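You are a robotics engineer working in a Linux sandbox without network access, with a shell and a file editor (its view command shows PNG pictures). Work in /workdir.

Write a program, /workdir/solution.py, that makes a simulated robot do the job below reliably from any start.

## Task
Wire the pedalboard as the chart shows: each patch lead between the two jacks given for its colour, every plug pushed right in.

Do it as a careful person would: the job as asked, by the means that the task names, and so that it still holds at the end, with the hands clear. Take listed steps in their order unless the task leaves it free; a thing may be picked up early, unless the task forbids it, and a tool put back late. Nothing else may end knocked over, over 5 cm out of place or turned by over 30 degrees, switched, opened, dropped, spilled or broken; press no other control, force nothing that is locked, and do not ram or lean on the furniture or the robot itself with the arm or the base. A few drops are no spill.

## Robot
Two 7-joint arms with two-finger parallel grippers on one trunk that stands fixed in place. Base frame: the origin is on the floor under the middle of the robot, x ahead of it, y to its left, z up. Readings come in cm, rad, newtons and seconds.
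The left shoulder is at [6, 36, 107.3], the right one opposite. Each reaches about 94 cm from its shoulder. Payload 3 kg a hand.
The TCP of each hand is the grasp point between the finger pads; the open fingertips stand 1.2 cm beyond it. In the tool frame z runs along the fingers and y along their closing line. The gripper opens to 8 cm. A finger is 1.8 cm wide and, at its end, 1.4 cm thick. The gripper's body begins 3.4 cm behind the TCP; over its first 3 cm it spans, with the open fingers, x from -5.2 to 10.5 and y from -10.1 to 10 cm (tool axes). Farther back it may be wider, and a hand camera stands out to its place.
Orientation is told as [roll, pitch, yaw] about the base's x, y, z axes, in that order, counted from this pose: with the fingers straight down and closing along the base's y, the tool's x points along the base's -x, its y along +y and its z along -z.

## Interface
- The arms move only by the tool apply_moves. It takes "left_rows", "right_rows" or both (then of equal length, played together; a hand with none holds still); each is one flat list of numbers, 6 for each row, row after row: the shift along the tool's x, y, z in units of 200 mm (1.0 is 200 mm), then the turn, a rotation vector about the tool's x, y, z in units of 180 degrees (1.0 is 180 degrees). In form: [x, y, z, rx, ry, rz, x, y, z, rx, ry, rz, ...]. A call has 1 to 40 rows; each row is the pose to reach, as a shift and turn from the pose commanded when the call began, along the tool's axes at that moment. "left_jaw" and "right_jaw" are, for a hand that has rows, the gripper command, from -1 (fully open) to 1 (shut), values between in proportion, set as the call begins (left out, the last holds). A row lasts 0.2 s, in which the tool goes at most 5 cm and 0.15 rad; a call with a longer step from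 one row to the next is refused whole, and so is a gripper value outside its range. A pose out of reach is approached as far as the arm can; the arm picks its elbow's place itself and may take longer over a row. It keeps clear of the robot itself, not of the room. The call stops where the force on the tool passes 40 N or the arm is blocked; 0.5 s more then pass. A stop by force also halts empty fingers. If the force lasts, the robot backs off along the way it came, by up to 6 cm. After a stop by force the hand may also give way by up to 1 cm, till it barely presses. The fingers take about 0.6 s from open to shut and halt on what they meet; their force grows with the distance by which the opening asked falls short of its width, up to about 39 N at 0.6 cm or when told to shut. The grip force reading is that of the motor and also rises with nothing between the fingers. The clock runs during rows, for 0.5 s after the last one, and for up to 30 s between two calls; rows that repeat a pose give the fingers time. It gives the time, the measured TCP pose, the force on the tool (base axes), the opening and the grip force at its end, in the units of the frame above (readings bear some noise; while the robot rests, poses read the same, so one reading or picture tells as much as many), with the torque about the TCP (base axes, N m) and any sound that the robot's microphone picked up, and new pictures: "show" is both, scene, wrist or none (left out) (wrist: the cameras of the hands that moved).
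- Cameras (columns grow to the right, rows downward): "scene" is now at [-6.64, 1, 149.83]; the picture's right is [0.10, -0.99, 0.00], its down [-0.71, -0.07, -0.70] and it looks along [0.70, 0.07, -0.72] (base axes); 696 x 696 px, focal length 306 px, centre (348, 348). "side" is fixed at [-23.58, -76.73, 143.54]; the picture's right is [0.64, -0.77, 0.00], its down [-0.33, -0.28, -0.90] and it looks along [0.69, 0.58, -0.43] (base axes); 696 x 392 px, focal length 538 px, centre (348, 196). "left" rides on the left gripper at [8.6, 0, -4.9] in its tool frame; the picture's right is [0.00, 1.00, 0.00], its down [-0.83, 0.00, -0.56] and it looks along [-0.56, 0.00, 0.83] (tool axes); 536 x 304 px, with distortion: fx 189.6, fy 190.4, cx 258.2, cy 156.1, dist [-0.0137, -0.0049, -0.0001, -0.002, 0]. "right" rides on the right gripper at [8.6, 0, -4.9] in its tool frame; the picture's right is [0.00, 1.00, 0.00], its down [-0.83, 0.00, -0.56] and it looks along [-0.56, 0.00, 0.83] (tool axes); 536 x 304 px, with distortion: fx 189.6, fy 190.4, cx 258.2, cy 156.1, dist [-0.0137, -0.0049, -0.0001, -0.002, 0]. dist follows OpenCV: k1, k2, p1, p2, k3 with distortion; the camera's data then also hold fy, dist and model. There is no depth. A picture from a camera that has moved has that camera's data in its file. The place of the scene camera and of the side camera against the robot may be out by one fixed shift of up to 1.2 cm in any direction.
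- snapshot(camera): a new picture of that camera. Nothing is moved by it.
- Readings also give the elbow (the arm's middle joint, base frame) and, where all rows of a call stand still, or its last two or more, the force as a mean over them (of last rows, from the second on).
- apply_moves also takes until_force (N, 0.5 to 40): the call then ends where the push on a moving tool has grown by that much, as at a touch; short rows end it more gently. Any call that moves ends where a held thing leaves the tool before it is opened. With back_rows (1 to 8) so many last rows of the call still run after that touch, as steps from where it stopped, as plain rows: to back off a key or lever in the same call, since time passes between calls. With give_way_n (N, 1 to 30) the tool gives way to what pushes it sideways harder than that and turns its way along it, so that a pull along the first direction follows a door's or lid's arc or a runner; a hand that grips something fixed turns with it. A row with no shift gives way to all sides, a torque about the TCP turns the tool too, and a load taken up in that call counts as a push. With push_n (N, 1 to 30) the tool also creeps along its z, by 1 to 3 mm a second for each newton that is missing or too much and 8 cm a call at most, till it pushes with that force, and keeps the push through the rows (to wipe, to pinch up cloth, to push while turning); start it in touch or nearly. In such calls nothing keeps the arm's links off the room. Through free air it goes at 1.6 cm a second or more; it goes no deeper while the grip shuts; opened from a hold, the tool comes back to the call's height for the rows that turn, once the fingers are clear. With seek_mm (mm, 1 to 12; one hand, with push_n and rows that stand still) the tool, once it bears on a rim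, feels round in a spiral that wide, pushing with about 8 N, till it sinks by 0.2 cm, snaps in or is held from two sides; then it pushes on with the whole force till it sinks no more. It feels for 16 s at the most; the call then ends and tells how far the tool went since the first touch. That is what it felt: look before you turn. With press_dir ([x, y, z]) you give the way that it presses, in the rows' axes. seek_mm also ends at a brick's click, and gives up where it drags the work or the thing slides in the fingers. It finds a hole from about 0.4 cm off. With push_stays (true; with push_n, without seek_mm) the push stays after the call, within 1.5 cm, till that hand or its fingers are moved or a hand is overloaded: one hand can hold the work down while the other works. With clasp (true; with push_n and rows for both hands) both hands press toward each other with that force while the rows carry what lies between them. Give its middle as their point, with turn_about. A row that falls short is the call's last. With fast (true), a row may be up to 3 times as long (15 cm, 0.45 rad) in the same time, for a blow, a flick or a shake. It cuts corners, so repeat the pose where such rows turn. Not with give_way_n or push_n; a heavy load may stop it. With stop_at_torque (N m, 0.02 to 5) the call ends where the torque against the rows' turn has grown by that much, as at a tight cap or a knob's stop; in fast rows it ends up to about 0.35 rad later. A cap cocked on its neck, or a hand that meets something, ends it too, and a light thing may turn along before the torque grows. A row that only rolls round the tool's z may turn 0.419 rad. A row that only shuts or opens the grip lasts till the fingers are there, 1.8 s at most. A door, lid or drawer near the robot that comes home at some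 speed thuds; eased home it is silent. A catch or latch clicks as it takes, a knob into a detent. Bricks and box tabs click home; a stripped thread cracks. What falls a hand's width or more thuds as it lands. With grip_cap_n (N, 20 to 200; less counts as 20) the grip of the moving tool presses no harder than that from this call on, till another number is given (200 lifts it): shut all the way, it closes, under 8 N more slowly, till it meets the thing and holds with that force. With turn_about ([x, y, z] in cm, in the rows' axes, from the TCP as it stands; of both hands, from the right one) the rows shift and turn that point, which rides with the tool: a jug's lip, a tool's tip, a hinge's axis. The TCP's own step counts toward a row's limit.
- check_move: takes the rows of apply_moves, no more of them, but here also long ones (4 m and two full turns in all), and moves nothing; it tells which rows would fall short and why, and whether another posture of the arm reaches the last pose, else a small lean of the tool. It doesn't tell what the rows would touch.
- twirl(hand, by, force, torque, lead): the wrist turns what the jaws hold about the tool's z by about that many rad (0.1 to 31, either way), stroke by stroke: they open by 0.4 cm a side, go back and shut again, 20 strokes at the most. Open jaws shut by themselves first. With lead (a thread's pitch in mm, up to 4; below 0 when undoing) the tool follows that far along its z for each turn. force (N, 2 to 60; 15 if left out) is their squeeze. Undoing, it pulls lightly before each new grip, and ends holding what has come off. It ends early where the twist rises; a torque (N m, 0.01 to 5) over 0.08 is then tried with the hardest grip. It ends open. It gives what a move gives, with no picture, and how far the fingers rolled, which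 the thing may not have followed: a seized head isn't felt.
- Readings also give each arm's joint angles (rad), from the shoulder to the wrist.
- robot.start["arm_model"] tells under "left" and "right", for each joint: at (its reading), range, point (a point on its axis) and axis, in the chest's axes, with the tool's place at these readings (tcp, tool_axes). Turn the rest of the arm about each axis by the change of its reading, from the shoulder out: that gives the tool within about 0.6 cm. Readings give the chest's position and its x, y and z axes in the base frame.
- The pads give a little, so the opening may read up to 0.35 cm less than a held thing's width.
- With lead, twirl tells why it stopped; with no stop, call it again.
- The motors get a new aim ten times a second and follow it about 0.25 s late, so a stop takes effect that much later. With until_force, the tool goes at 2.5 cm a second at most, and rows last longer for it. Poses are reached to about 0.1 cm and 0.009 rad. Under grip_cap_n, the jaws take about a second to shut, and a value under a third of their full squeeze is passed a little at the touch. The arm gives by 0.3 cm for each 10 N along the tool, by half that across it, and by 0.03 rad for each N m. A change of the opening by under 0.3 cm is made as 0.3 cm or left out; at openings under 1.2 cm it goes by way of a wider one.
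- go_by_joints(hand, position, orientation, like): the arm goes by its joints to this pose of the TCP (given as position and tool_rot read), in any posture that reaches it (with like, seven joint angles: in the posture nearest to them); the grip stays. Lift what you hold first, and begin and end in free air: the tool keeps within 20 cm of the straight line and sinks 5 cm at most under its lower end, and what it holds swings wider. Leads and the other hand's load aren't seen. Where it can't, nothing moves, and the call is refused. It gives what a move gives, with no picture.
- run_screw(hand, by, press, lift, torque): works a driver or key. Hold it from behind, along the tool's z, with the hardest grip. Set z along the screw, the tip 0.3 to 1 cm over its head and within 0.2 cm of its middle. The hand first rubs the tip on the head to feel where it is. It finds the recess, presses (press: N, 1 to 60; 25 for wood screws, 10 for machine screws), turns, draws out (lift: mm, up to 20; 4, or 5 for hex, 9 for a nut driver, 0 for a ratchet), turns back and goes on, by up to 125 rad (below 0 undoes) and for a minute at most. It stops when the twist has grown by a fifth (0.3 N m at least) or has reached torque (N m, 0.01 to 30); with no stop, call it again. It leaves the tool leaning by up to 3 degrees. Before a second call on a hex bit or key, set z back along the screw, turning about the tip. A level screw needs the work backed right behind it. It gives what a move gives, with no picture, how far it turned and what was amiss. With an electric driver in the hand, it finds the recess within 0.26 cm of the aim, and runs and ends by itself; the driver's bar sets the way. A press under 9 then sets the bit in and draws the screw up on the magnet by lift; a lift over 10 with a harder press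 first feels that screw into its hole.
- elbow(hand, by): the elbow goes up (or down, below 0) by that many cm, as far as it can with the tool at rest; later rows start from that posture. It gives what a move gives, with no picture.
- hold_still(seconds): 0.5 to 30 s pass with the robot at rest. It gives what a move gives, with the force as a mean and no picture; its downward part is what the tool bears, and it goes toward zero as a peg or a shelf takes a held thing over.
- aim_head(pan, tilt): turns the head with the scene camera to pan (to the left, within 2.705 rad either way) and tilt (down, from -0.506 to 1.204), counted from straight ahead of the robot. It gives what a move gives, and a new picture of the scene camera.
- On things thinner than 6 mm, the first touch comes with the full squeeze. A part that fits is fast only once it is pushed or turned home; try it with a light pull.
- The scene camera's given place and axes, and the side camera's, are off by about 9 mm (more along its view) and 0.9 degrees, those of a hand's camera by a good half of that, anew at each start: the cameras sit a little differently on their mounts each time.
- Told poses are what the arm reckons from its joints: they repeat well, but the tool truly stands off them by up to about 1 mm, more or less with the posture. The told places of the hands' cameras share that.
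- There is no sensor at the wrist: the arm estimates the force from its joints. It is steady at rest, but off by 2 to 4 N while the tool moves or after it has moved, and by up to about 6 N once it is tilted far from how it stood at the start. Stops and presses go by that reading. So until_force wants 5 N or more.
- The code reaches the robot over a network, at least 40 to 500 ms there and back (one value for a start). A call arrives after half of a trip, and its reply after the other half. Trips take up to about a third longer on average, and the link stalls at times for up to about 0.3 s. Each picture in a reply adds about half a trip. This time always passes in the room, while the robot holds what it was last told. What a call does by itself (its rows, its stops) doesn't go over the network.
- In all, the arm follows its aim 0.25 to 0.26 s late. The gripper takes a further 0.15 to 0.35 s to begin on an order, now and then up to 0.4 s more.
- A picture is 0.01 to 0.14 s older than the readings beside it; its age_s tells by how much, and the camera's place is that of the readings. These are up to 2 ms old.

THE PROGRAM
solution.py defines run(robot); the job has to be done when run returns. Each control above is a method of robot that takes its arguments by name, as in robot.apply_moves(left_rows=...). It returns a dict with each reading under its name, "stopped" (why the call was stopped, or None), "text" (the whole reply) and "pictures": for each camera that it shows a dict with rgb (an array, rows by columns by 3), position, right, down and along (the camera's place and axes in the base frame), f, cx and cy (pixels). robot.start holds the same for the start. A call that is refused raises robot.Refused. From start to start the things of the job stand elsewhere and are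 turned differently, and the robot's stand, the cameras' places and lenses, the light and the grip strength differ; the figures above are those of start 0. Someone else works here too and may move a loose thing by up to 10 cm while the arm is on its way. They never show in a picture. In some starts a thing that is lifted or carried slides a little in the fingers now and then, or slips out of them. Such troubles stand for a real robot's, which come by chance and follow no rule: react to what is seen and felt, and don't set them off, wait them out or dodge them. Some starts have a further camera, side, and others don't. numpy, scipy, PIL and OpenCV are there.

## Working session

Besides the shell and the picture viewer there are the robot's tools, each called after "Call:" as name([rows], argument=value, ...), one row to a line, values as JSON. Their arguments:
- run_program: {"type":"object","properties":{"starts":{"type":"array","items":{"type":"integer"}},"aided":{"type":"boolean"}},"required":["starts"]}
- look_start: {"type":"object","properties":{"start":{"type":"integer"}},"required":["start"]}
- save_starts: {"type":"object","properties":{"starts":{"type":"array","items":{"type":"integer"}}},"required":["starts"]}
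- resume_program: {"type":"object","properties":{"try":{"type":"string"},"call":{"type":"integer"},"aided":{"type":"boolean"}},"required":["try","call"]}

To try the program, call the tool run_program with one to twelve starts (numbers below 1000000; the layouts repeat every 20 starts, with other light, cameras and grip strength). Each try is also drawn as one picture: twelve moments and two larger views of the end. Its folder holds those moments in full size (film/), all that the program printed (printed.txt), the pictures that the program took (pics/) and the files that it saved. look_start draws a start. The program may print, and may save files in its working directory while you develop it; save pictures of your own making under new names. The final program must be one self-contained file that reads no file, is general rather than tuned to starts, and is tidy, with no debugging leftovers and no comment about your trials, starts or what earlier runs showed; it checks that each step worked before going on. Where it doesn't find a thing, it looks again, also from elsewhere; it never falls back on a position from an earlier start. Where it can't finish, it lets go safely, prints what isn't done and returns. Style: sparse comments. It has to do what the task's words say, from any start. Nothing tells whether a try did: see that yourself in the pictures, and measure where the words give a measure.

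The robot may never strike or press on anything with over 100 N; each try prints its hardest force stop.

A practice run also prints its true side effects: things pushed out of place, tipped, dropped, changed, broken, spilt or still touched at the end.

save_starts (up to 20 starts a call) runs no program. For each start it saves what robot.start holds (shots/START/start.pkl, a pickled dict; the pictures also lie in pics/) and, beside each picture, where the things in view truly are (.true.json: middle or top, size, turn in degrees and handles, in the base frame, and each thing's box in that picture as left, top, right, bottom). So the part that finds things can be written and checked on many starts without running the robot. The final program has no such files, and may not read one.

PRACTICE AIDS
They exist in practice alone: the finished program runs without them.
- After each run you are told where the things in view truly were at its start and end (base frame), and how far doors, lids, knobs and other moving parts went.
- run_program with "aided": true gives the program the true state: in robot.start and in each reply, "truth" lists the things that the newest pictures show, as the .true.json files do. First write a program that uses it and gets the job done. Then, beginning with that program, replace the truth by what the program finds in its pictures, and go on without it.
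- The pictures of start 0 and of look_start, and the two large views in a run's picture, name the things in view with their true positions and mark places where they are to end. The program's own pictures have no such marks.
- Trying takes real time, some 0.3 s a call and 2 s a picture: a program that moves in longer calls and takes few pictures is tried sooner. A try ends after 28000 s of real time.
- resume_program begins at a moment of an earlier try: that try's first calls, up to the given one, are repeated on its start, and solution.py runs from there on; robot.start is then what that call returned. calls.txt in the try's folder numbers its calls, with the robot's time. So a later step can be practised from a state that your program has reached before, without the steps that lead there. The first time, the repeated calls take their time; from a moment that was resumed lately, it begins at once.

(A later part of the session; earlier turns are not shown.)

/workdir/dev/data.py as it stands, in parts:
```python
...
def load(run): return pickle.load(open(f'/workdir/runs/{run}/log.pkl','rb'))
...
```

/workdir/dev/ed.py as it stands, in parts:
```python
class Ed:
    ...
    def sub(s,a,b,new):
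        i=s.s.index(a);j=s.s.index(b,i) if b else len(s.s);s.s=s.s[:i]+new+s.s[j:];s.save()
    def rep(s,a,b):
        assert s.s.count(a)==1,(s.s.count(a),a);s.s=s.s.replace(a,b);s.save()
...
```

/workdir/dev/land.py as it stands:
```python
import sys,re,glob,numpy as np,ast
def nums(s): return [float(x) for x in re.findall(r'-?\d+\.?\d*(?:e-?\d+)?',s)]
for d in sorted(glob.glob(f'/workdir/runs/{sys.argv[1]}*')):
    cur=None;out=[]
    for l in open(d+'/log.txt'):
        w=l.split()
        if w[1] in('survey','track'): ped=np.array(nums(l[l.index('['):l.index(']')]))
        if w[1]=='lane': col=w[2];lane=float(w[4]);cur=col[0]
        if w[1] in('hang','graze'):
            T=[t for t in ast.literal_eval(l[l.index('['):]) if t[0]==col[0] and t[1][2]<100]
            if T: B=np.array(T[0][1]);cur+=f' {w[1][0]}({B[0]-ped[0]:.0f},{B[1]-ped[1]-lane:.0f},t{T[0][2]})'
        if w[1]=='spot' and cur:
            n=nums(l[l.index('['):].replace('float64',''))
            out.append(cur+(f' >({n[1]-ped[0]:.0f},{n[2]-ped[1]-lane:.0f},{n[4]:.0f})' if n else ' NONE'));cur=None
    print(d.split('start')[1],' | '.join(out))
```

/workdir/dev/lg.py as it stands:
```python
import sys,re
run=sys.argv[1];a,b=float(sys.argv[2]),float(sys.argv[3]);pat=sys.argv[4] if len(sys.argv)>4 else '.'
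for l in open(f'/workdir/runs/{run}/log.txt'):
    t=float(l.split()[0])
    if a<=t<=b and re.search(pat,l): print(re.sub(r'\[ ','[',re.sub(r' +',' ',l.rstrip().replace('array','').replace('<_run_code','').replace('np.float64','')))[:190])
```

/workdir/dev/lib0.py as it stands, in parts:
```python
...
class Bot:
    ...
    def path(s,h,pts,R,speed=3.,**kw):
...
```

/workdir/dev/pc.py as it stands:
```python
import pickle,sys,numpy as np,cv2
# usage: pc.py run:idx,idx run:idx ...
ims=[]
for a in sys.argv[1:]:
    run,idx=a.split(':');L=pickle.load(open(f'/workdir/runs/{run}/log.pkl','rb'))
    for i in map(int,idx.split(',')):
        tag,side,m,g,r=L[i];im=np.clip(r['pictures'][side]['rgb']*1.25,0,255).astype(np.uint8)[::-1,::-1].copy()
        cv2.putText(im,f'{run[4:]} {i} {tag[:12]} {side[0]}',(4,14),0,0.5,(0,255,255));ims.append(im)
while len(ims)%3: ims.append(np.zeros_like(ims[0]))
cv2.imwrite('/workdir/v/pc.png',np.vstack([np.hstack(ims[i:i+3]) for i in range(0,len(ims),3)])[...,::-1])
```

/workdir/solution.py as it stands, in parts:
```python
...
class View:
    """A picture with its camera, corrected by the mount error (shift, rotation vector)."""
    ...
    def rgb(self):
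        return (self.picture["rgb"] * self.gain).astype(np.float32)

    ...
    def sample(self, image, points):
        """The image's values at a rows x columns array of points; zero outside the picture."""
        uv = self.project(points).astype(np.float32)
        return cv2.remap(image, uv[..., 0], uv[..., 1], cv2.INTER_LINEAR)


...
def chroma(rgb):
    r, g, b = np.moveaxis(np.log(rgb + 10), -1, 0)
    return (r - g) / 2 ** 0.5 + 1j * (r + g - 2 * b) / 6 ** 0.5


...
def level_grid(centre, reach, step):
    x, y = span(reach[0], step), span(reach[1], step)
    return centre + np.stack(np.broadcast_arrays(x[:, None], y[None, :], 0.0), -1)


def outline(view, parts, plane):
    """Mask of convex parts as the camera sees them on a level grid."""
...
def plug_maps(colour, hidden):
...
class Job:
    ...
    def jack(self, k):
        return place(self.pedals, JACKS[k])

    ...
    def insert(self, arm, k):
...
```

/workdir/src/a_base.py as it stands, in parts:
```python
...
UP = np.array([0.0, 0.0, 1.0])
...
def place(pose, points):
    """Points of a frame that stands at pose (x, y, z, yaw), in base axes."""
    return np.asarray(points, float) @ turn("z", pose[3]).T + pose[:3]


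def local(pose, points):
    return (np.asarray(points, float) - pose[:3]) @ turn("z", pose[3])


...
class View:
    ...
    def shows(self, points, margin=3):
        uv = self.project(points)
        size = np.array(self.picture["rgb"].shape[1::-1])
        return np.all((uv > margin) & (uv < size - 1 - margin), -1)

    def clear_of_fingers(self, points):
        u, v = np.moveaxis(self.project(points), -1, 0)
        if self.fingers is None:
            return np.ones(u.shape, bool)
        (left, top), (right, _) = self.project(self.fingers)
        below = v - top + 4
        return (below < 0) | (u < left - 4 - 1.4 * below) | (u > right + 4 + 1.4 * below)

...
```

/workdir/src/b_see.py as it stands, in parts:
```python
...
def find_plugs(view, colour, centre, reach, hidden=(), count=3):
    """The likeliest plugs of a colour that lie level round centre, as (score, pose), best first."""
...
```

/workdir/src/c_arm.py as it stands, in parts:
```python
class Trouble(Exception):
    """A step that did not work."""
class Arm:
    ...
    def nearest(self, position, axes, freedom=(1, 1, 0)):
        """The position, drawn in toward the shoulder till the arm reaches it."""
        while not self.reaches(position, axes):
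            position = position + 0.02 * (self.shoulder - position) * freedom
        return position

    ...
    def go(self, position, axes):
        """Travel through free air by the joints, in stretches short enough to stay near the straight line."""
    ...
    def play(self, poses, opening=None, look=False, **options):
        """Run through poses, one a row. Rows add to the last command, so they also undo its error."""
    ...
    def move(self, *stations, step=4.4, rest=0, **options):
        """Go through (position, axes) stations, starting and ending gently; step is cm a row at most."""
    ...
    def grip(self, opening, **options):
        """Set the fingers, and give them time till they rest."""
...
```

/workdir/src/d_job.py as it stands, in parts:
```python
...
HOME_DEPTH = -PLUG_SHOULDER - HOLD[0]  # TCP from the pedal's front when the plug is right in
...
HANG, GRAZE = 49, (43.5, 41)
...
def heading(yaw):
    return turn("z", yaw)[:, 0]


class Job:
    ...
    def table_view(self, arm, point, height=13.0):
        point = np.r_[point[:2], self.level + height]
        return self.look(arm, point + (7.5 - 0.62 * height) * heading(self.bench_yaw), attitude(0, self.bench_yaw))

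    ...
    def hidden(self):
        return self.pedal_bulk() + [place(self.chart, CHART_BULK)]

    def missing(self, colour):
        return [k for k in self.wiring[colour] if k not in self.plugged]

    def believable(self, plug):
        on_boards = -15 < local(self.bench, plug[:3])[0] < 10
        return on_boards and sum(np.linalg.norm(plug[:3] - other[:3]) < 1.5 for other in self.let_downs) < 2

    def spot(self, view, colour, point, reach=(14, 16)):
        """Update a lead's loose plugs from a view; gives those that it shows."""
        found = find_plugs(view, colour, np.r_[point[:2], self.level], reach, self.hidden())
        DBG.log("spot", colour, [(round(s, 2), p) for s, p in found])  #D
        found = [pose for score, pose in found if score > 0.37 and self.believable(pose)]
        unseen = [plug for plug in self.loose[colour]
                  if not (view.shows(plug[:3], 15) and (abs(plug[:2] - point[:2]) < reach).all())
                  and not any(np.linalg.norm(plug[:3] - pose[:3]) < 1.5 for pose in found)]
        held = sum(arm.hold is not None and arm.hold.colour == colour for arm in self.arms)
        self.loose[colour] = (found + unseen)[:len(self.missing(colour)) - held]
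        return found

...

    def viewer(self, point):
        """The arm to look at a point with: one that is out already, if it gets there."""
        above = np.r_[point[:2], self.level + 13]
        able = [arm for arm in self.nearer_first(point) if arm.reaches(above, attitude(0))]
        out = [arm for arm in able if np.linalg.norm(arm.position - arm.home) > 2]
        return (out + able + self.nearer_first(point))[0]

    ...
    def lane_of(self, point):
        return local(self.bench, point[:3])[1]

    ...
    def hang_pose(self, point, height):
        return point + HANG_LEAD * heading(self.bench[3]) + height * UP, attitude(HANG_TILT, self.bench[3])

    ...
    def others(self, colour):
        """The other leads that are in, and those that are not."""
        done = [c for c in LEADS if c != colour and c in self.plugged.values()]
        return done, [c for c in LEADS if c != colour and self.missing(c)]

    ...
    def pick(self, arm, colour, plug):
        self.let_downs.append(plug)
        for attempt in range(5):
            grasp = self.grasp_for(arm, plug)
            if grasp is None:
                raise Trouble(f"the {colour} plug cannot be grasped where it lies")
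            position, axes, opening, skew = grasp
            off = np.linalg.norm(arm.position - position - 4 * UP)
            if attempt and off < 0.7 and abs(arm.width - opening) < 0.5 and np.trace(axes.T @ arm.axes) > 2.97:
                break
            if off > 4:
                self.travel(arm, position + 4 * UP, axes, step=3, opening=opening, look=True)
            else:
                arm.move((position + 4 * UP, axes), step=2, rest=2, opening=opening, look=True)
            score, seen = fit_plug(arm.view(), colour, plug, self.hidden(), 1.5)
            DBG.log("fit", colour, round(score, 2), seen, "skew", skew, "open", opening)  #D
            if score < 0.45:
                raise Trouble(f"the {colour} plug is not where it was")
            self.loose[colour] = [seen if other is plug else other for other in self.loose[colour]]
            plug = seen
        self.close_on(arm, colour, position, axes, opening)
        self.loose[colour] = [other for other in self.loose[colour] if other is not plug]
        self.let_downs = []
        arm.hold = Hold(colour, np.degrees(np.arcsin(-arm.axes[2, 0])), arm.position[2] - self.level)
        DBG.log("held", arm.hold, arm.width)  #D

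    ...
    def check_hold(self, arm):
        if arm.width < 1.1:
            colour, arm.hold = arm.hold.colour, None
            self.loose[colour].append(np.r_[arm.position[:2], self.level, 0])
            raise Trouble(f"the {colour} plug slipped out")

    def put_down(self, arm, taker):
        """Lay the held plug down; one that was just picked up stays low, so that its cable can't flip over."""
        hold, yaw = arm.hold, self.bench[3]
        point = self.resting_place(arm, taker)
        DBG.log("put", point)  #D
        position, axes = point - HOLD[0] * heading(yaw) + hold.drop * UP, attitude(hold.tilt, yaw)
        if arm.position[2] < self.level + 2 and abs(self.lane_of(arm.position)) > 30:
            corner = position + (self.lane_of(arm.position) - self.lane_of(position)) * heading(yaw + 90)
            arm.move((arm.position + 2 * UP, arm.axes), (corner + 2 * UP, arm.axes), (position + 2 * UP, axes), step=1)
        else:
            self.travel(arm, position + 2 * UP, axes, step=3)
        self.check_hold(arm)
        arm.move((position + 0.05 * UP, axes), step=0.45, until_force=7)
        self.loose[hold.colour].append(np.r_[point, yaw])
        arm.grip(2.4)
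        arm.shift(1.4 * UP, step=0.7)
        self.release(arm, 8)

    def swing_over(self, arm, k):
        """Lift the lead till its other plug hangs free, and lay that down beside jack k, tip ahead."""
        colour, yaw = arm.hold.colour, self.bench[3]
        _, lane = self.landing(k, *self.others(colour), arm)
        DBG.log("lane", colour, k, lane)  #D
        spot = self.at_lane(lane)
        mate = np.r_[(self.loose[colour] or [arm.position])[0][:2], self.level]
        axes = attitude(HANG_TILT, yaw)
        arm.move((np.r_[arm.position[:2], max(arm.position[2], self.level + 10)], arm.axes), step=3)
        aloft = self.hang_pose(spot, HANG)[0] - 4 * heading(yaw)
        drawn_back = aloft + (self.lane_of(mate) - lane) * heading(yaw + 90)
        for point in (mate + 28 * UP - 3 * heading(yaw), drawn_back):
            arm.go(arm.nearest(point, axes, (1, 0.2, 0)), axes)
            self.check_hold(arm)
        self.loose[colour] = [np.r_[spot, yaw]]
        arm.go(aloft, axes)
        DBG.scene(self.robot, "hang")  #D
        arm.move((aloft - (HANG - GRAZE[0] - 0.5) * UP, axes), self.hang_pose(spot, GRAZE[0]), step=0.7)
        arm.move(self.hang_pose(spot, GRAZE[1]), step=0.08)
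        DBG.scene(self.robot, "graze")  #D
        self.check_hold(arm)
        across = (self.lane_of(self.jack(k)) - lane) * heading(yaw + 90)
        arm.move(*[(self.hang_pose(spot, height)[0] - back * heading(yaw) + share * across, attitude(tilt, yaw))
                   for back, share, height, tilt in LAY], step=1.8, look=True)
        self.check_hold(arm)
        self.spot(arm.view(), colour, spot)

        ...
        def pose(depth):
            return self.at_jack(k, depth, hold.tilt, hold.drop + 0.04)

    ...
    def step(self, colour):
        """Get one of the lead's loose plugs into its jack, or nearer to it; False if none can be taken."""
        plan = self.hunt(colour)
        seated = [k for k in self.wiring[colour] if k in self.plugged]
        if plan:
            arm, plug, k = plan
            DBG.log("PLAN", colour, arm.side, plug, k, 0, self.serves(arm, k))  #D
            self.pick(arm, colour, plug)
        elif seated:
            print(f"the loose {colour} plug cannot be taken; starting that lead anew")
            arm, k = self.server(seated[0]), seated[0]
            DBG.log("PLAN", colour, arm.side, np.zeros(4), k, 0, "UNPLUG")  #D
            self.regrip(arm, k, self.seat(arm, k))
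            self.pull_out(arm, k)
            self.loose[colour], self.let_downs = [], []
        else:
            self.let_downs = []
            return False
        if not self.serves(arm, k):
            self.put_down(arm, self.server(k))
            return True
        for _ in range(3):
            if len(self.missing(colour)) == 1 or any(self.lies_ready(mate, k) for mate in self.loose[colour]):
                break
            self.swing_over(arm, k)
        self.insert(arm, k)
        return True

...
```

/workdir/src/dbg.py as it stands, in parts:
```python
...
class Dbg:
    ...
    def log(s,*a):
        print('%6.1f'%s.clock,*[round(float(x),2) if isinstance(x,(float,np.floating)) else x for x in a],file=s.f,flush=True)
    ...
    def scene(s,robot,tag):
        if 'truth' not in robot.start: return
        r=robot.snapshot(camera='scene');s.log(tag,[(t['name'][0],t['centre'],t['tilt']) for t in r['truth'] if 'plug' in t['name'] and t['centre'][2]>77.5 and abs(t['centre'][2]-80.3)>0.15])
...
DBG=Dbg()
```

View /workdir/v/pc.png

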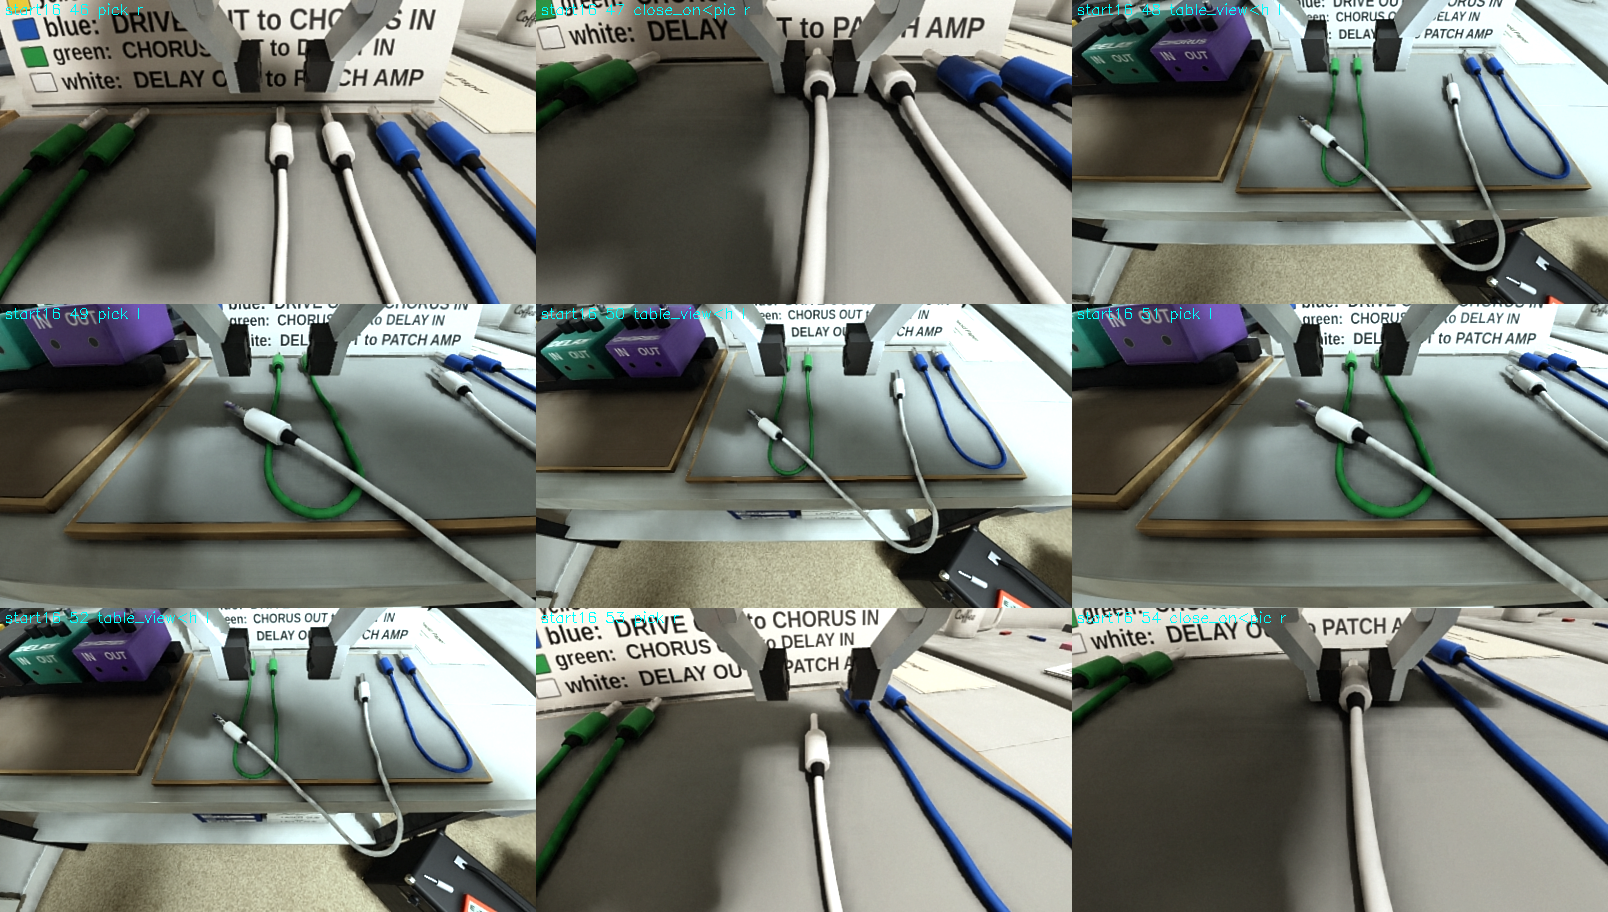

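```bash
cd /workdir; python3 dev/lg.py 028_start16 0 95 'spot|survey|order|put|chart'; python3 dev/lg.py 028_start16 95 400 'spot|put '; python3 dev/land.py 028
```

```text
 1.2 . go<survey l [42. 48.02 107.97] [0.1 -0.1 0. ] [1.1 -0.4 1.3] 8.0 q[-0.3, -0.5, -0.0, 2.6, -0.0, 1.1, -0.3]
 2.9 . survey<work l [41.99 47.99 108. ] [0. 0. 0.] [1. -0.3 1. ] 8.0 pic2
 5.1 . go<survey r [42.1 -47.93 108. ] [0. -0.1 0. ] [-1. 1.2 -1.1] 8.0 q[-0.3, -0.5, -0.0, 2.6, -0.0, 1.1, -0.3]
 7.5 . survey<work r [41.86 -48.12 107.99] [0. -0.1 0. ] [-1. 2.5 -1.3] 8.0 pic3
 12.0 . go<survey l [61.97 24.75 98.98] [0. 0. 0.] [1.2 -0.2 1. ] 8.0 q[0.2, 0.2, 0.0, 2.1, -0.0, 0.9, 0.2]
 13.1 . survey<work l [61.95 24.74 99.08] [0. 0. 0.] [1.2 0. 0.4] 8.0 pic4
 14.7 . go<survey l [73. 36.76 88.1 ] [0. -15. -0.2] [1. 0.4 1.6] 8.0 q[-0.0, 0.5, 0.0, 2.0, 0.0, 0.4, -0.0]
 15.7 . survey<work l [72.98 36.74 87.94] [0.1 -15. 0.3] [1.8 0.8 2.5] 8.0 pic5
 17.1 . go<survey l [63.93 24.74 90.06] [0.1 -15. 0. ] [1.6 -1. 0.9] 8.0 q[0.2, 0.3, -0.1, 2.3, -0.1, 0.3, 0.3]
 18.2 . survey<work l [64.05 24.78 89.95] [0. -14.9 -0.1] [1.5 -0.5 1.3] 8.0 pic6
 20.1 . go<survey l [72.97 12.72 87.99] [0.1 -14.8 -0.1] [-0.7 -0.6 1.3] 8.0 q[0.4, 0.6, -0.0, 1.8, -0.1, 0.5, 0.4]
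 21.1 . survey<work l [72.95 12.73 88. ] [0. -15.4 -0.1] [-0.3 -0.3 0.9] 8.0 pic7
 23.0 . park<survey l [72.93 12.75 88.85] [0. -15.3 -0.1] [0.2 0.7 0.9] 8.0
 29.1 . park<survey l [41.96 48. 108.01] [0. -0.1 0.3] [0.9 -0.5 1.3] 8.0
 31.7 . go<survey r [50.92 -23.6 102.68] [0. -0.1 0. ] [-1.2 0.2 -0.6] 8.0 q[0.3, -0.2, 0.0, 2.4, 0.0, 0.9, 0.3]
 33.6 . go<survey r [59.97 0.96 97.41] [-0.1 -0.1 0. ] [-2.3 0. -1.6] 8.0 q[0.6, 0.4, 0.0, 1.8, -0.0, 1.0, 0.6]
 34.6 . survey<work r [59.98 0.87 97.4 ] [0. -0.1 0. ] [-2. -0.1 -1.4] 8.0 pic8
 36.1 . go<survey r [69.94 3.87 89.4 ] [0. -14.7 0.1] [-0.3 -0.5 -2.8] 8.0 q[0.6, 0.7, -0.1, 1.5, -0.2, 0.7, 0.7]
 37.9 . survey<work r [70.03 4.05 89.4 ] [0.1 -15.3 0.1] [0.6 -0.2 -2.8] 8.0 pic9
 39.5 . go<survey r [64.97 -5.07 90.4 ] [0.2 -15.4 0.1] [-1.4 0.7 -0.9] 8.0 q[0.5, 0.5, -0.1, 1.9, -0.2, 0.5, 0.7]
 40.6 . survey<work r [64.96 -5. 90.4 ] [-0.4 -14.9 0.2] [-2. 0.1 -1.1] 8.0 pic10
 42.8 . go<chart_view r [79.99 -21.18 111.38] [0.2 -27.8 0. ] [-2.2 0.3 -0.8] 8.0 q[0.2, 0.4, -0.0, 1.6, -0.1, 0.7, 0.3]
 44.6 . chart_view<survey r [79.87 -21.39 111.45] [-0.3 -28.3 0.2] [-2.9 0.3 -1. ] 8.0 pic11
 47.4 . table_view<survey r [80.33 -21.26 94.62] [0. -0.1 -0.3] [-1.1 0.1 -2.4] 8.0 pic12
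 47.4 chart 0.64 [98.81 -22.73 96.87 0. ] {'red': [0, 4], 'yellow': [1, 2], 'green': [6, 9], 'blue': [3, 8], 'white': [5, 7]}
 47.4 spot red [(0.78, ([82.66, -24.18, 76.68, 0. ])), (0.77, ([82.66, -20.78, 76.68, 0. ]))]
 47.4 spot yellow [(0.66, ([82.61, -6.43, 76.68, 3. ])), (0.59, ([82.61, -9.88, 76.68, 3. ]))]
 47.4 spot green [(0.79, ([82.71, -17.08, 76.68, 0. ])), (0.75, ([82.71, -13.63, 76.68, 0. ]))]
 47.4 spot blue [(0.74, ([82.66, -38.58, 76.68, -3. ])), (0.73, ([82.66, -35.08, 76.68, 0. ]))]
 47.4 spot white [(0.73, ([82.76, -28.13, 76.68, -3. ])), (0.68, ([82.76, -31.58, 76.68, -3. ])), (0.28, ([88.26, -11.58, 76.68, 99. ]))]
 47.4 survey [76.98 22.97 80.38 0.01] [98.81 -22.73 96.87 0. ] {'red': [0, 4], 'yellow': [1, 2], 'green': [6, 9], 'blue': [3, 8], 'white': [5, 7]} {'red': [([82.66, -24.18, 76.68, 0. ]), ([8
 47.4 order ('yellow', 'red', 'white', 'green', 'blue')
 54.1 spot yellow [(0.71, ([82.61, -6.33, 76.68, 0. ])), (0.69, ([82.61, -9.73, 76.68, 0. ]))]
 54.1 spot red [(0.7, ([82.66, -20.63, 76.68, 0. ]))]
 54.1 spot green [(0.72, ([82.71, -13.53, 76.68, 0. ])), (0.71, ([82.66, -17.03, 76.68, -3. ]))]
 65.7 put [71.98 -9.58 76.68]
 69.8 . put_down<work r [71.74 -9.61 79.47] [0. -15. -0.4] [-1.2 -0.5 -2.6] 1.26
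 71.9 . put_down<work r [71.67 -9.47 77.5 ] [0. -14.9 0.2] [-2.8 0. -1.2] 1.26
 73.9 . grip<put_down r [71.68 -9.48 77.51] [0. -14.4 0.2] [-3.2 0.2 -0.5] 2.35
 75.4 . shift<put_down r [71.7 -9.52 78.94] [0. -14.4 0.1] [-3. 0.1 -3.3] 2.35 q[0.5, 0.8, -0.1, 1.7, -0.1, 0.4, 0.5]
 91.0 spot yellow [(0.64, ([72.21, -9.88, 76.68, 3. ])), (0.59, ([77.86, -7.03, 76.68, -6. ]))]
 91.0 spot green [(0.64, ([82.66, -13.53, 76.68, 0. ])), (0.64, ([82.61, -17.03, 76.68, -3. ]))]
 125.3 spot yellow [(0.57, ([66.48, 21.37, 76.68, -39. ])), (0.32, ([73.83, 28.42, 76.68, -3. ])), (0.31, ([68.33, 28.07, 76.68, 0. ]))]
 160.4 spot yellow [(0.57, ([65.73, 21.62, 76.68, -78. ])), (0.32, ([73.68, 36.82, 76.68, 15. ]))]
 222.6 spot red [(0.8, ([82.66, -20.73, 76.68, 0. ])), (0.79, ([82.66, -24.18, 76.68, 0. ]))]
 222.6 spot green [(0.82, ([82.71, -17.08, 76.68, 0. ])), (0.77, ([82.71, -13.58, 76.68, 3. ]))]
 222.6 spot blue [(0.74, ([82.66, -35.08, 76.68, -3. ]))]
 222.6 spot white [(0.69, ([82.76, -28.03, 76.68, 0. ])), (0.64, ([82.76, -31.53, 76.68, -3. ])), (0.42, ([73.11, -35.83, 76.68, -87. ]))]
 234.7 put [71.98 -9.58 76.68]
 263.9 spot red [(0.76, ([72.01, -9.48, 76.68, 21. ])), (0.66, ([77.31, -23.33, 76.68, -9. ]))]
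 263.9 spot green [(0.24, ([79.06, -16.93, 76.68, -168. ])), (0.23, ([79.06, -13.43, 76.68, 0. ])), (0.23, ([70.61, -11.83, 76.68, -84. ]))]
 263.9 spot white [(0.49, ([82.71, -28.28, 76.68, -6. ])), (0.39, ([83.21, -31.98, 76.68, -120. ])), (0.37, ([69.66, -39.83, 76.68, -42. ]))]
 298.9 spot red [(0.72, ([70.18, 12.97, 76.68, -6. ])), (0.43, ([63.88, 19.07, 76.68, -6. ]))]
 333.9 spot red [(0.68, ([70.73, 14.17, 76.68, -36. ]))]
 392.2 spot white [(0.8, ([82.71, -28.03, 76.68, 0. ])), (0.76, ([82.76, -31.53, 76.68, 0. ])), (0.33, ([88.06, -21.18, 76.68, 90. ]))]
 392.2 spot blue [(0.78, ([82.71, -35.13, 76.68, 0. ])), (0.76, ([82.71, -38.63, 76.68, -3. ]))]
16 y h(-15,-5,t12) g(-6,-2,t6) >(-10,-1,-39) | r h(-24,-3,t27) g(-3,-1,t12) >(-7,-0,-6) | g h(-22,1,t21) g(-7,1,t8) >(-10,1,-33) | b h(-15,-4,t11) g(-3,-0,t11) >(-6,1,-18)
2 y h(-0,3,t19) g(-3,0,t14) >(-7,0,-21) | r h(-11,2,t6) g(-3,0,t10) >(-7,1,-3) | w h(-10,1,t2) g(-5,-1,t7) >(-9,0,-6) | w h(-12,-8,t13) g(-4,-0,t16) >(-7,0,-27) | g h(2,3,t24) g(-3,-1,t16) >(-7,-0,-24) | b h(-4,2,t11) g(-7,-1,t3) >(-11,-0,-45)
3 y h(2,4,t24) g(-2,0,t16) >(-6,1,-18) | r h(-12,0,t4) g(-4,-0,t9) >(-8,1,-12) | w h(-16,0,t10) g(-5,-1,t11) >(-9,-0,-6) | g h(-22,3,t20) g(-7,0,t6) >(-11,1,-33) | b h(-2,8,t23) g(-5,0,t10) >(-8,1,-30)
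9 y h(-0,6,t22) g(-2,-0,t15) >(-6,-0,-18) | r h(-15,-3,t11) g(-4,-1,t8) >(-8,-0,-6) | w h(-14,0,t6) g(-6,-0,t4) >(-10,0,-6) | g h(-20,5,t18) g(-8,-1,t5) >(-12,0,-18) | b h(-4,-3,t10) g(-3,-0,t13) >(-7,1,-12)
```

```bash
cd /workdir; for r in 018 019 020 021 022 023 024 025 026 027 028; do n=$(ls -d runs/${r}_* | wc -l); echo $r $n $(stat -c '%y' runs/${r}_*/calls.txt | sort | sed -n '1p;$p' | cut -c6-19) $(stat -c '%y' runs/${r}_*/solution.py | sort | sed -n '1p' | cut -c6-19) $(cat runs/${r}_*/calls.txt | wc -l); done
```

```text
018 1 01-01 00:00:00 01-01 00:00:00 12-28 01:31:08 17
019 1 01-01 00:00:00 01-01 00:00:00 12-28 01:34:56 17
020 8 01-01 00:00:00 01-01 00:00:00 12-28 01:47:46 34
021 6 01-01 00:00:00 01-01 00:00:00 12-28 01:50:47 102
022 2 01-01 00:00:00 01-01 00:00:00 12-28 02:06:43 128
023 12 01-01 00:00:00 01-01 00:00:00 12-28 02:37:09 2571
024 1 01-01 00:00:00 01-01 00:00:00 12-28 03:50:19 19
025 2 01-01 00:00:00 01-01 00:00:00 12-28 04:07:34 146
026 2 01-01 00:00:00 01-01 00:00:00 12-28 04:18:36 1569
027 1 01-01 00:00:00 01-01 00:00:00 12-28 06:30:36 50
028 4 01-01 00:00:00 01-01 00:00:00 12-28 06:39:55 1764
```

```bash
cd /workdir; rm -rf src_v3; cp -r src src_v3; cat dev/ed.py; PYTHONPATH=dev python3 - <<'EOF'
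from ed import Ed
e=Ed('d_job')
e.sub('    def spot(self','    def viewer(self','''    def spot(self, view, colour, point, reach=(14, 24), forget=True):
        """Update a lead's loose plugs from a view; gives those that it shows."""
        found = find_plugs(view, colour, np.r_[point[:2], self.level], reach, self.hidden())
        DBG.log("spot", colour, [(round(s, 2), p) for s, p in found])  #D
        found = [(score, pose) for score, pose in found if score > 0.37 and self.believable(pose)]
        ranked = list(found)
        for plug in self.loose[colour]:
            ends = place(plug, [(-2, 0, 0), (2, 0, 0)])
            in_sight = view.shows(ends, 15).all() and view.clear_of_fingers(ends).all()
            gone = forget and in_sight and (abs(plug[:2] - point[:2]) < np.minimum(reach, 14)).all()
            if not gone and not any(np.linalg.norm(plug[:3] - pose[:3]) < 1.5 for _, pose in found):
                ranked.append((0.53, plug))
        held = sum(arm.hold is not None and arm.hold.colour == colour for arm in self.arms)
        ranked.sort(key=lambda pair: -pair[0])
        self.loose[colour] = [plug for _, plug in ranked[:len(self.missing(colour)) - held]]
        return [pose for _, pose in found]

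    def hunt(self, colour):
        """Look for a lead's loose plugs where they should be, then all along the boards, till there is a plan."""
        plan = self.plan(colour)
        known = [plug[:3] for plug in sorted(self.loose[colour], key=lambda plug: not plan or plug is not plan[1])]
        known = known or [place(self.chart, (-17, 0, 0))]
        ends = local(self.bench, place(self.chart, [(0, -21, 0), (0, 21, 0)]))[:, 1]
        sweep = [place(self.bench, (-4, y, 0)) for y in np.arange(min(*ends, -24), max(*ends, 24) + 14, 14)]
        sightings = 0
        for n, point in enumerate(known + sorted(sweep, key=lambda p: np.linalg.norm(p - known[0]))):
            arm = plan[0] if plan and n < len(known) else self.viewer(point)
            view = self.table_view(arm, point, 13 if n < len(known) else 17)
            found = self.spot(view, colour, point)
            for other in self.others(colour)[1]:
                if any(np.linalg.norm(a[:3] - b[:3]) < 12 for a in self.loose[other] for b in found):
                    self.spot(view, other, point, forget=False)
            plan = self.plan(colour)
            sightings += len(found) >= len(self.missing(colour))
            if sightings > 1 or plan and any(plug is plan[1] for plug in found):
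                break
        return plan

''')
e.rep('''            if score < 0.45:
                raise Trouble(f"the {colour} plug is not where it was")
            self.loose[colour] = [seen if other is plug else other for other in self.loose[colour]]
            plug = seen
''','''            if score < 0.45:
                self.spot(arm.view(), colour, plug)
                raise Trouble(f"the {colour} plug is not where it was")
            self.loose[colour] = [seen if other is plug else other for other in self.loose[colour]]
            plug = seen
''')
e.rep('''        drawn_back = aloft + (self.lane_of(mate) - lane) * heading(yaw + 90)
        for point in (mate + 28 * UP - 3 * heading(yaw), drawn_back):
            arm.go(arm.nearest(point, axes, (1, 0.2, 0)), axes)
            self.check_hold(arm)
        self.loose[colour] = [np.r_[spot, yaw]]
        arm.go(aloft, axes)
        DBG.scene(self.robot, "hang")  #D
        arm.move((aloft - (HANG - GRAZE[0] - 0.5) * UP, axes), self.hang_pose(spot, GRAZE[0]), step=0.7)
''','''        drawn_back = arm.nearest(aloft + (self.lane_of(mate) - lane) * heading(yaw + 90), axes, (1, 0.2, 0))
        lift_off = (GRAZE[0] + 0.5 - HANG) * UP
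        for point in (mate + 28 * UP - 3 * heading(yaw), drawn_back + lift_off - 4 * UP):
            arm.go(arm.nearest(point, axes, (1, 0.2, 0)), axes)
            self.check_hold(arm)
        arm.move((drawn_back + lift_off, axes), step=0.2)
        arm.move((drawn_back, axes), step=1.2)
        DBG.scene(self.robot, "lift")  #D
        DBG.inject(self, arm, "hang")  #D
        self.check_hold(arm)
        self.loose[colour] = [np.r_[spot, yaw]]
        arm.go(aloft, axes)
        DBG.scene(self.robot, "hang")  #D
        arm.move((aloft + lift_off, axes), self.hang_pose(spot, GRAZE[0]), step=0.7)
''')
e.rep('''        plan = self.hunt(colour)
''','''        plan = self.hunt(colour)
        plan = None if len(self.missing(colour)) == 1 and DBG.inject(self, None, "unplug") else plan  #D
''')
e.rep('''        self.check_hold(arm)
        clear = HOME_DEPTH''','''        DBG.inject(self, arm, "face")  #D
        self.check_hold(arm)
        clear = HOME_DEPTH''')
EOF
cat >> src/dbg.py <<'EOF'
def _inject(job,arm,where):
    st=job.robot.start
    if 'truth' not in st or not INJECT: return False
    mode=int(st['pictures']['scene']['rgb'].sum())%len(INJECT)
    DBG.count[where]=DBG.count.get(where,0)+1
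    if INJECT[mode]!=(where,DBG.count[where]): return False
    DBG.log('TROUBLE','INJECTED',where)
    if arm: arm.play([(arm.position,arm.axes)]*5,3);arm.grip(0)
    return True
DBG.count={};DBG.inject=_inject
INJECT=[('unplug',1),('unplug',3),('hang',2),('face',3),('face',6),None,None,None,None,None]
EOF
python3 build.py; sed -n '/def spot/,/def viewer/p' src/d_job.py | head -5
```

```text
class Ed:
    def __init__(s,name): s.p=f'/workdir/src/{name}.py';s.s=open(s.p).read()
    def sub(s,a,b,new):
        i=s.s.index(a);j=s.s.index(b,i) if b else len(s.s);s.s=s.s[:i]+new+s.s[j:];s.save()
    def rep(s,a,b):
        assert s.s.count(a)==1,(s.s.count(a),a);s.s=s.s.replace(a,b);s.save()
    def save(s): open(s.p,'w').write(s.s)
1306 lines
    def spot(self, view, colour, point, reach=(14, 24), forget=True):
        """Update a lead's loose plugs from a view; gives those that it shows."""
        found = find_plugs(view, colour, np.r_[point[:2], self.level], reach, self.hidden())
        DBG.log("spot", colour, [(round(s, 2), p) for s, p in found])  #D
        found = [(score, pose) for score, pose in found if score > 0.37 and self.believable(pose)]
```

```bash
cd /workdir; cat > dev/fp.py <<'EOF'
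import sys,re,glob,pickle,numpy as np,os
os.chdir('/tmp');sys.path.insert(0,'/workdir')
import solution as S
def nums(s): return [float(x) for x in re.findall(r'-?\d+\.?\d*(?:e-?\d+)?',s)]
tp=[];fp=[];miss=[]
for d in sorted(glob.glob(f'/workdir/runs/{sys.argv[1]}*')):
    l=[l for l in open(d+'/log.txt') if l.split()[1]=='survey'][0];n=nums(l);ped=np.array(n[1:5]);chart=np.array(n[5:9])
    job=S.Job.__new__(S.Job);job.pedals=job.bench=ped;job.chart=chart;job.plugged={}
    for i,(tag,side,m,g,r) in enumerate(pickle.load(open(d+'/log.pkl','rb'))):
        if not tag.startswith('table_view<hunt'): continue
        from scipy.spatial.transform import Rotation
        pos=np.array(r[side+'_position']);ax=Rotation.from_euler('xyz',r[side+'_tool_rot']).as_matrix()@S.FINGERS_DOWN
        o=r[side+'_grip_width']/2+1.4
        v=S.View(r['pictures'][side],m,g,pos+np.array([(0.9,-o,1.2),(0.9,o,1.2)])@ax.T)
        T=[t for t in r['truth'] if 'jack plug' in t['name']]
        job.plugged={k:'x' for k in range(10) if any(np.linalg.norm(np.array(t['centre'])-job.jack(k))<1.2 for t in T)}
        c0=np.r_[pos[:2]+(0.5,0),job.level]
        for c in S.LEADS:
            mine=[np.array(t['centre']) for t in T if t['name'].startswith(c) and t['centre'][2]<78]
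            if not any(np.linalg.norm(p-c0)<14 for p in mine): continue
            f=[(s,p) for s,p in S.find_plugs(v,c,c0,(14,24),job.hidden()) if -15<S.local(ped,p[:3])[0]<10]
            for s,p in f:
                ok=any(np.linalg.norm(p[:3]+1.15*S.heading(p[3])-q)<1.0 for q in mine)
                (tp if ok else fp).append((round(s,2),d[-7:],i,c,np.round(p-np.r_[c0,0]).tolist()))
print('tp',len(tp),sorted(tp)[:14]);print('fp',len(fp),sorted(fp)[::-1][:16])
EOF
time python3 dev/fp.py 028
```

```text
tp 151 [(0.42, '_start2', 20, 'yellow', [0.0, 0.0, 0.0, -51.0]), (0.45, '_start9', 20, 'yellow', [-0.0, 0.0, 0.0, -48.0]), (0.48, '_start3', 20, 'yellow', [-0.0, 0.0, 0.0, -48.0]), (0.54, '_start2', 13, 'yellow', [3.0, -1.0, 0.0, 0.0]), (0.54, '_start9', 13, 'yellow', [4.0, 2.0, 0.0, 0.0]), (0.55, '_start9', 13, 'yellow', [4.0, -1.0, 0.0, 0.0]), (0.56, '_start9', 29, 'white', [9.0, -13.0, 0.0, -6.0]), (0.57, 'start16', 23, 'yellow', [-1.0, 0.0, 0.0, -78.0]), (0.58, '_start2', 13, 'yellow', [3.0, -5.0, 0.0, 0.0]), (0.59, 'start16', 16, 'yellow', [4.0, -6.0, 0.0, -6.0]), (0.6, '_start2', 29, 'green', [9.0, -0.0, 0.0, 0.0]), (0.6, '_start2', 29, 'red', [9.0, -7.0, 0.0, -18.0]), (0.6, 'start16', 50, 'white', [13.0, -12.0, 0.0, -12.0]), (0.61, 'start16', 48, 'white', [11.0, -14.0, 0.0, -12.0])]
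fp 30 [(0.45, '_start3', 44, 'white', [5.0, 9.0, 0.0, 141.0]), (0.43, '_start9', 45, 'white', [-8.0, 22.0, 0.0, 30.0]), (0.42, 'start16', 29, 'white', [-9.0, -15.0, 0.0, -87.0]), (0.42, '_start2', 26, 'white', [-10.0, -15.0, 0.0, -87.0]), (0.4, 'start16', 48, 'white', [13.0, 4.0, 0.0, 99.0]), (0.39, '_start3', 51, 'white', [10.0, -23.0, 0.0, -165.0]), (0.39, '_start3', 26, 'white', [-1.0, -17.0, 0.0, -144.0]), (0.37, '_start2', 58, 'white', [10.0, -24.0, 0.0, -165.0]), (0.36, '_start9', 29, 'white', [7.0, -18.0, 0.0, 156.0]), (0.36, '_start2', 58, 'white', [3.0, 14.0, 0.0, 12.0]), (0.36, '_start2', 45, 'white', [10.0, -16.0, 0.0, 174.0]), (0.34, '_start9', 52, 'white', [10.0, -12.0, 0.0, 153.0]), (0.33, 'start16', 52, 'white', [13.0, 3.0, 0.0, 99.0]), (0.32, 'start16', 23, 'yellow', [7.0, 15.0, 0.0, 15.0]), (0.31, 'start16', 50, 'white', [13.0, 2.0, 0.0, 99.0]), (0.29, '_start3', 33, 'red', [3.0, 14.0, 0.0, -3.0])]
real	0m54.861s
user	0m53.654s
sys	0m0.449s
```

```bash
cd /workdir; grep -h " fit " runs/028_*/log.txt runs/023_*/log.txt | awk '{print $3,$4}' | sort -k1,1 -k2,2n | awk '{c[$1]=c[$1]" "$2} END{for(k in c) print k, substr(c[k],1,120)}'; python3 dev/pc.py 028_start2:20,21,13 028_start9:20,21,13
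```

```text
red  0.68 0.71 0.71 0.73 0.73 0.73 0.74 0.74 0.74 0.75 0.75 0.75 0.75 0.76 0.76 0.77 0.77 0.77 0.77 0.77 0.77 0.78 0.78 0.78
yellow  0.41 0.52 0.54 0.55 0.56 0.56 0.57 0.57 0.6 0.62 0.63 0.63 0.64 0.65 0.66 0.66 0.66 0.66 0.68 0.69 0.69 0.69 0.69 0.69 
white  0.15 0.34 0.36 0.37 0.38 0.42 0.5 0.53 0.55 0.56 0.56 0.58 0.58 0.62 0.63 0.64 0.64 0.69 0.71 0.74 0.74 0.74 0.75 0.75 
green  0.41 0.53 0.57 0.62 0.64 0.64 0.64 0.65 0.65 0.65 0.66 0.67 0.69 0.71 0.72 0.74 0.75 0.76 0.76 0.76 0.76 0.76 0.77 0.77
blue  0.42 0.43 0.43 0.43 0.45 0.56 0.56 0.56 0.57 0.58 0.58 0.6 0.61 0.62 0.62 0.63 0.65 0.66 0.66 0.67 0.68 0.68 0.69 0.69 
```

View /workdir/v/pc.png

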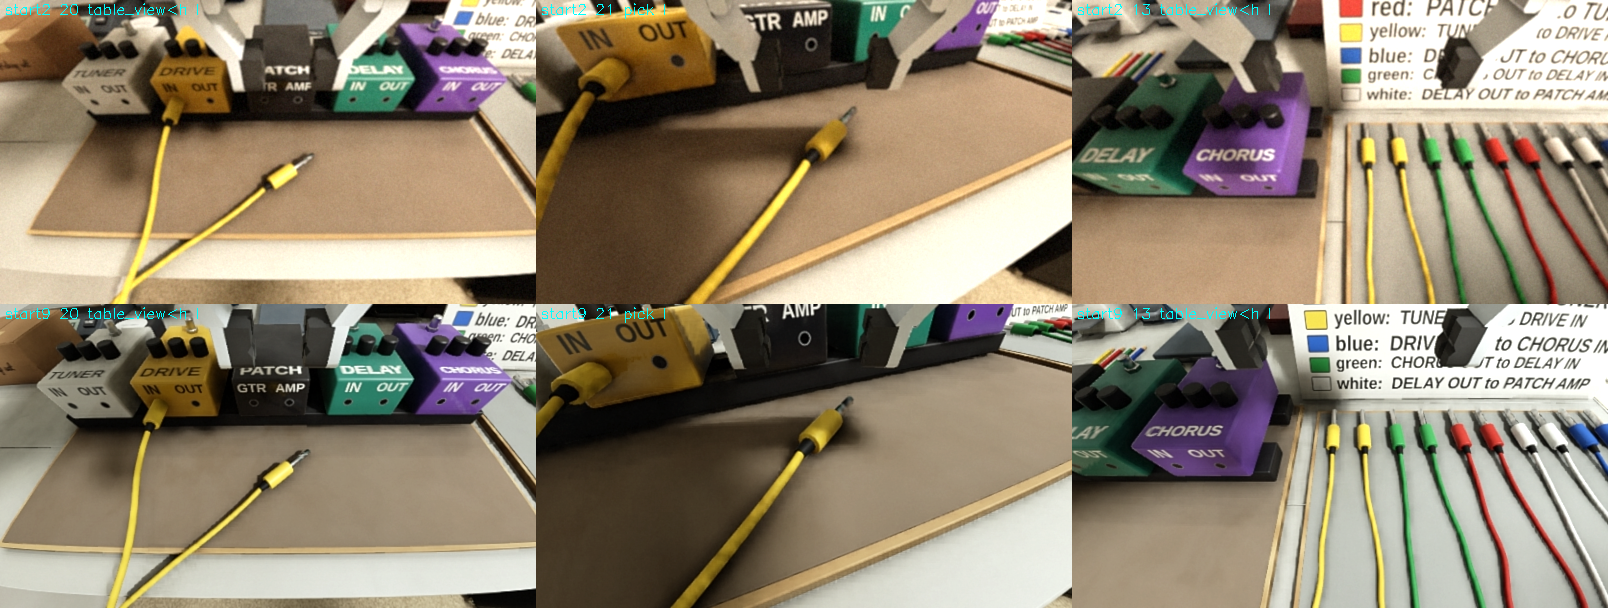

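```bash
cd /workdir; cat > dev/ym.py <<'EOF'
import sys,re,glob,pickle,numpy as np,os,cv2
os.chdir('/tmp');sys.path.insert(0,'/workdir')
import solution as S
ims=[]
for run,i in (('028_start2',20),('028_start9',20),('028_start3',20),('028_start16',23),('028_start2',13),('028_start9',13)):
    tag,side,m,g,r=pickle.load(open(f'/workdir/runs/{run}/log.pkl','rb'))[i]
    v=S.View(r['pictures'][side],m,g)
    T=[t for t in r['truth'] if t['name']=='yellow jack plug' and t['centre'][2]<78][0]
    c=np.r_[T['centre'][:2],76.65]
    s,p=S.find_plugs(v,'yellow',c,(3,3))[0]
    pl=S.level_grid(p[:3],(5,5),0.05);M=S.plug_maps('yellow',())(v,pl,0.05);rgb=v.sample(v.rgb,pl)
    ins=S.outline(v,[S.place(p,S.BODY)],pl);ch=S.chroma(rgb)
    e=cv2.erode(ins,np.ones((7,7),np.uint8))>0
    print(run,round(s,2),g.round(2),'hue',np.percentile(np.angle(ch[e],deg=True),[5,50,95]).round(),'abs',np.percentile(abs(ch[e]),[5,50,95]).round(2),'bg',np.angle(ch[0,0],deg=True).round(),abs(ch[0,0]).round(2),rgb[e].mean(0).round())
    a=np.clip(rgb,0,255).astype(np.uint8);cs,_=cv2.findContours(ins,0,1);cv2.drawContours(a,cs,-1,(255,0,0))
    ims.append(np.vstack([a,np.dstack([M['body']*255,M['body']*255,M['dark']*255]).astype(np.uint8)]))
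cv2.imwrite('/workdir/v/ym.png',np.hstack(ims)[...,::-1])
EOF
python3 dev/ym.py
```

```text
028_start2 0.42 [0.92 0.98 1.12] hue [81. 86. 88.] abs [0.35 0.61 0.77] bg 65.0 0.17 [191. 179.  91.]
028_start9 0.45 [0.98 0.98 1.04] hue [82. 85. 86.] abs [0.34 0.59 0.77] bg 62.0 0.15 [182. 169.  86.]
028_start3 0.48 [0.94 0.97 1.1 ] hue [80. 86. 87.] abs [0.39 0.65 0.8 ] bg 62.0 0.16 [162. 150.  71.]
028_start16 0.57 [1.04 0.97 0.99] hue [84. 86. 87.] abs [0.55 0.69 0.76] bg -121.0 0.01 [206. 191.  82.]
028_start2 0.58 [0.92 0.98 1.12] hue [78. 84. 87.] abs [0.56 0.72 0.86] bg -145.0 0.01 [161. 144.  58.]
028_start9 0.55 [0.98 0.98 1.04] hue [79. 85. 86.] abs [0.42 0.68 0.78] bg -119.0 0.02 [158. 144.  61.]
```

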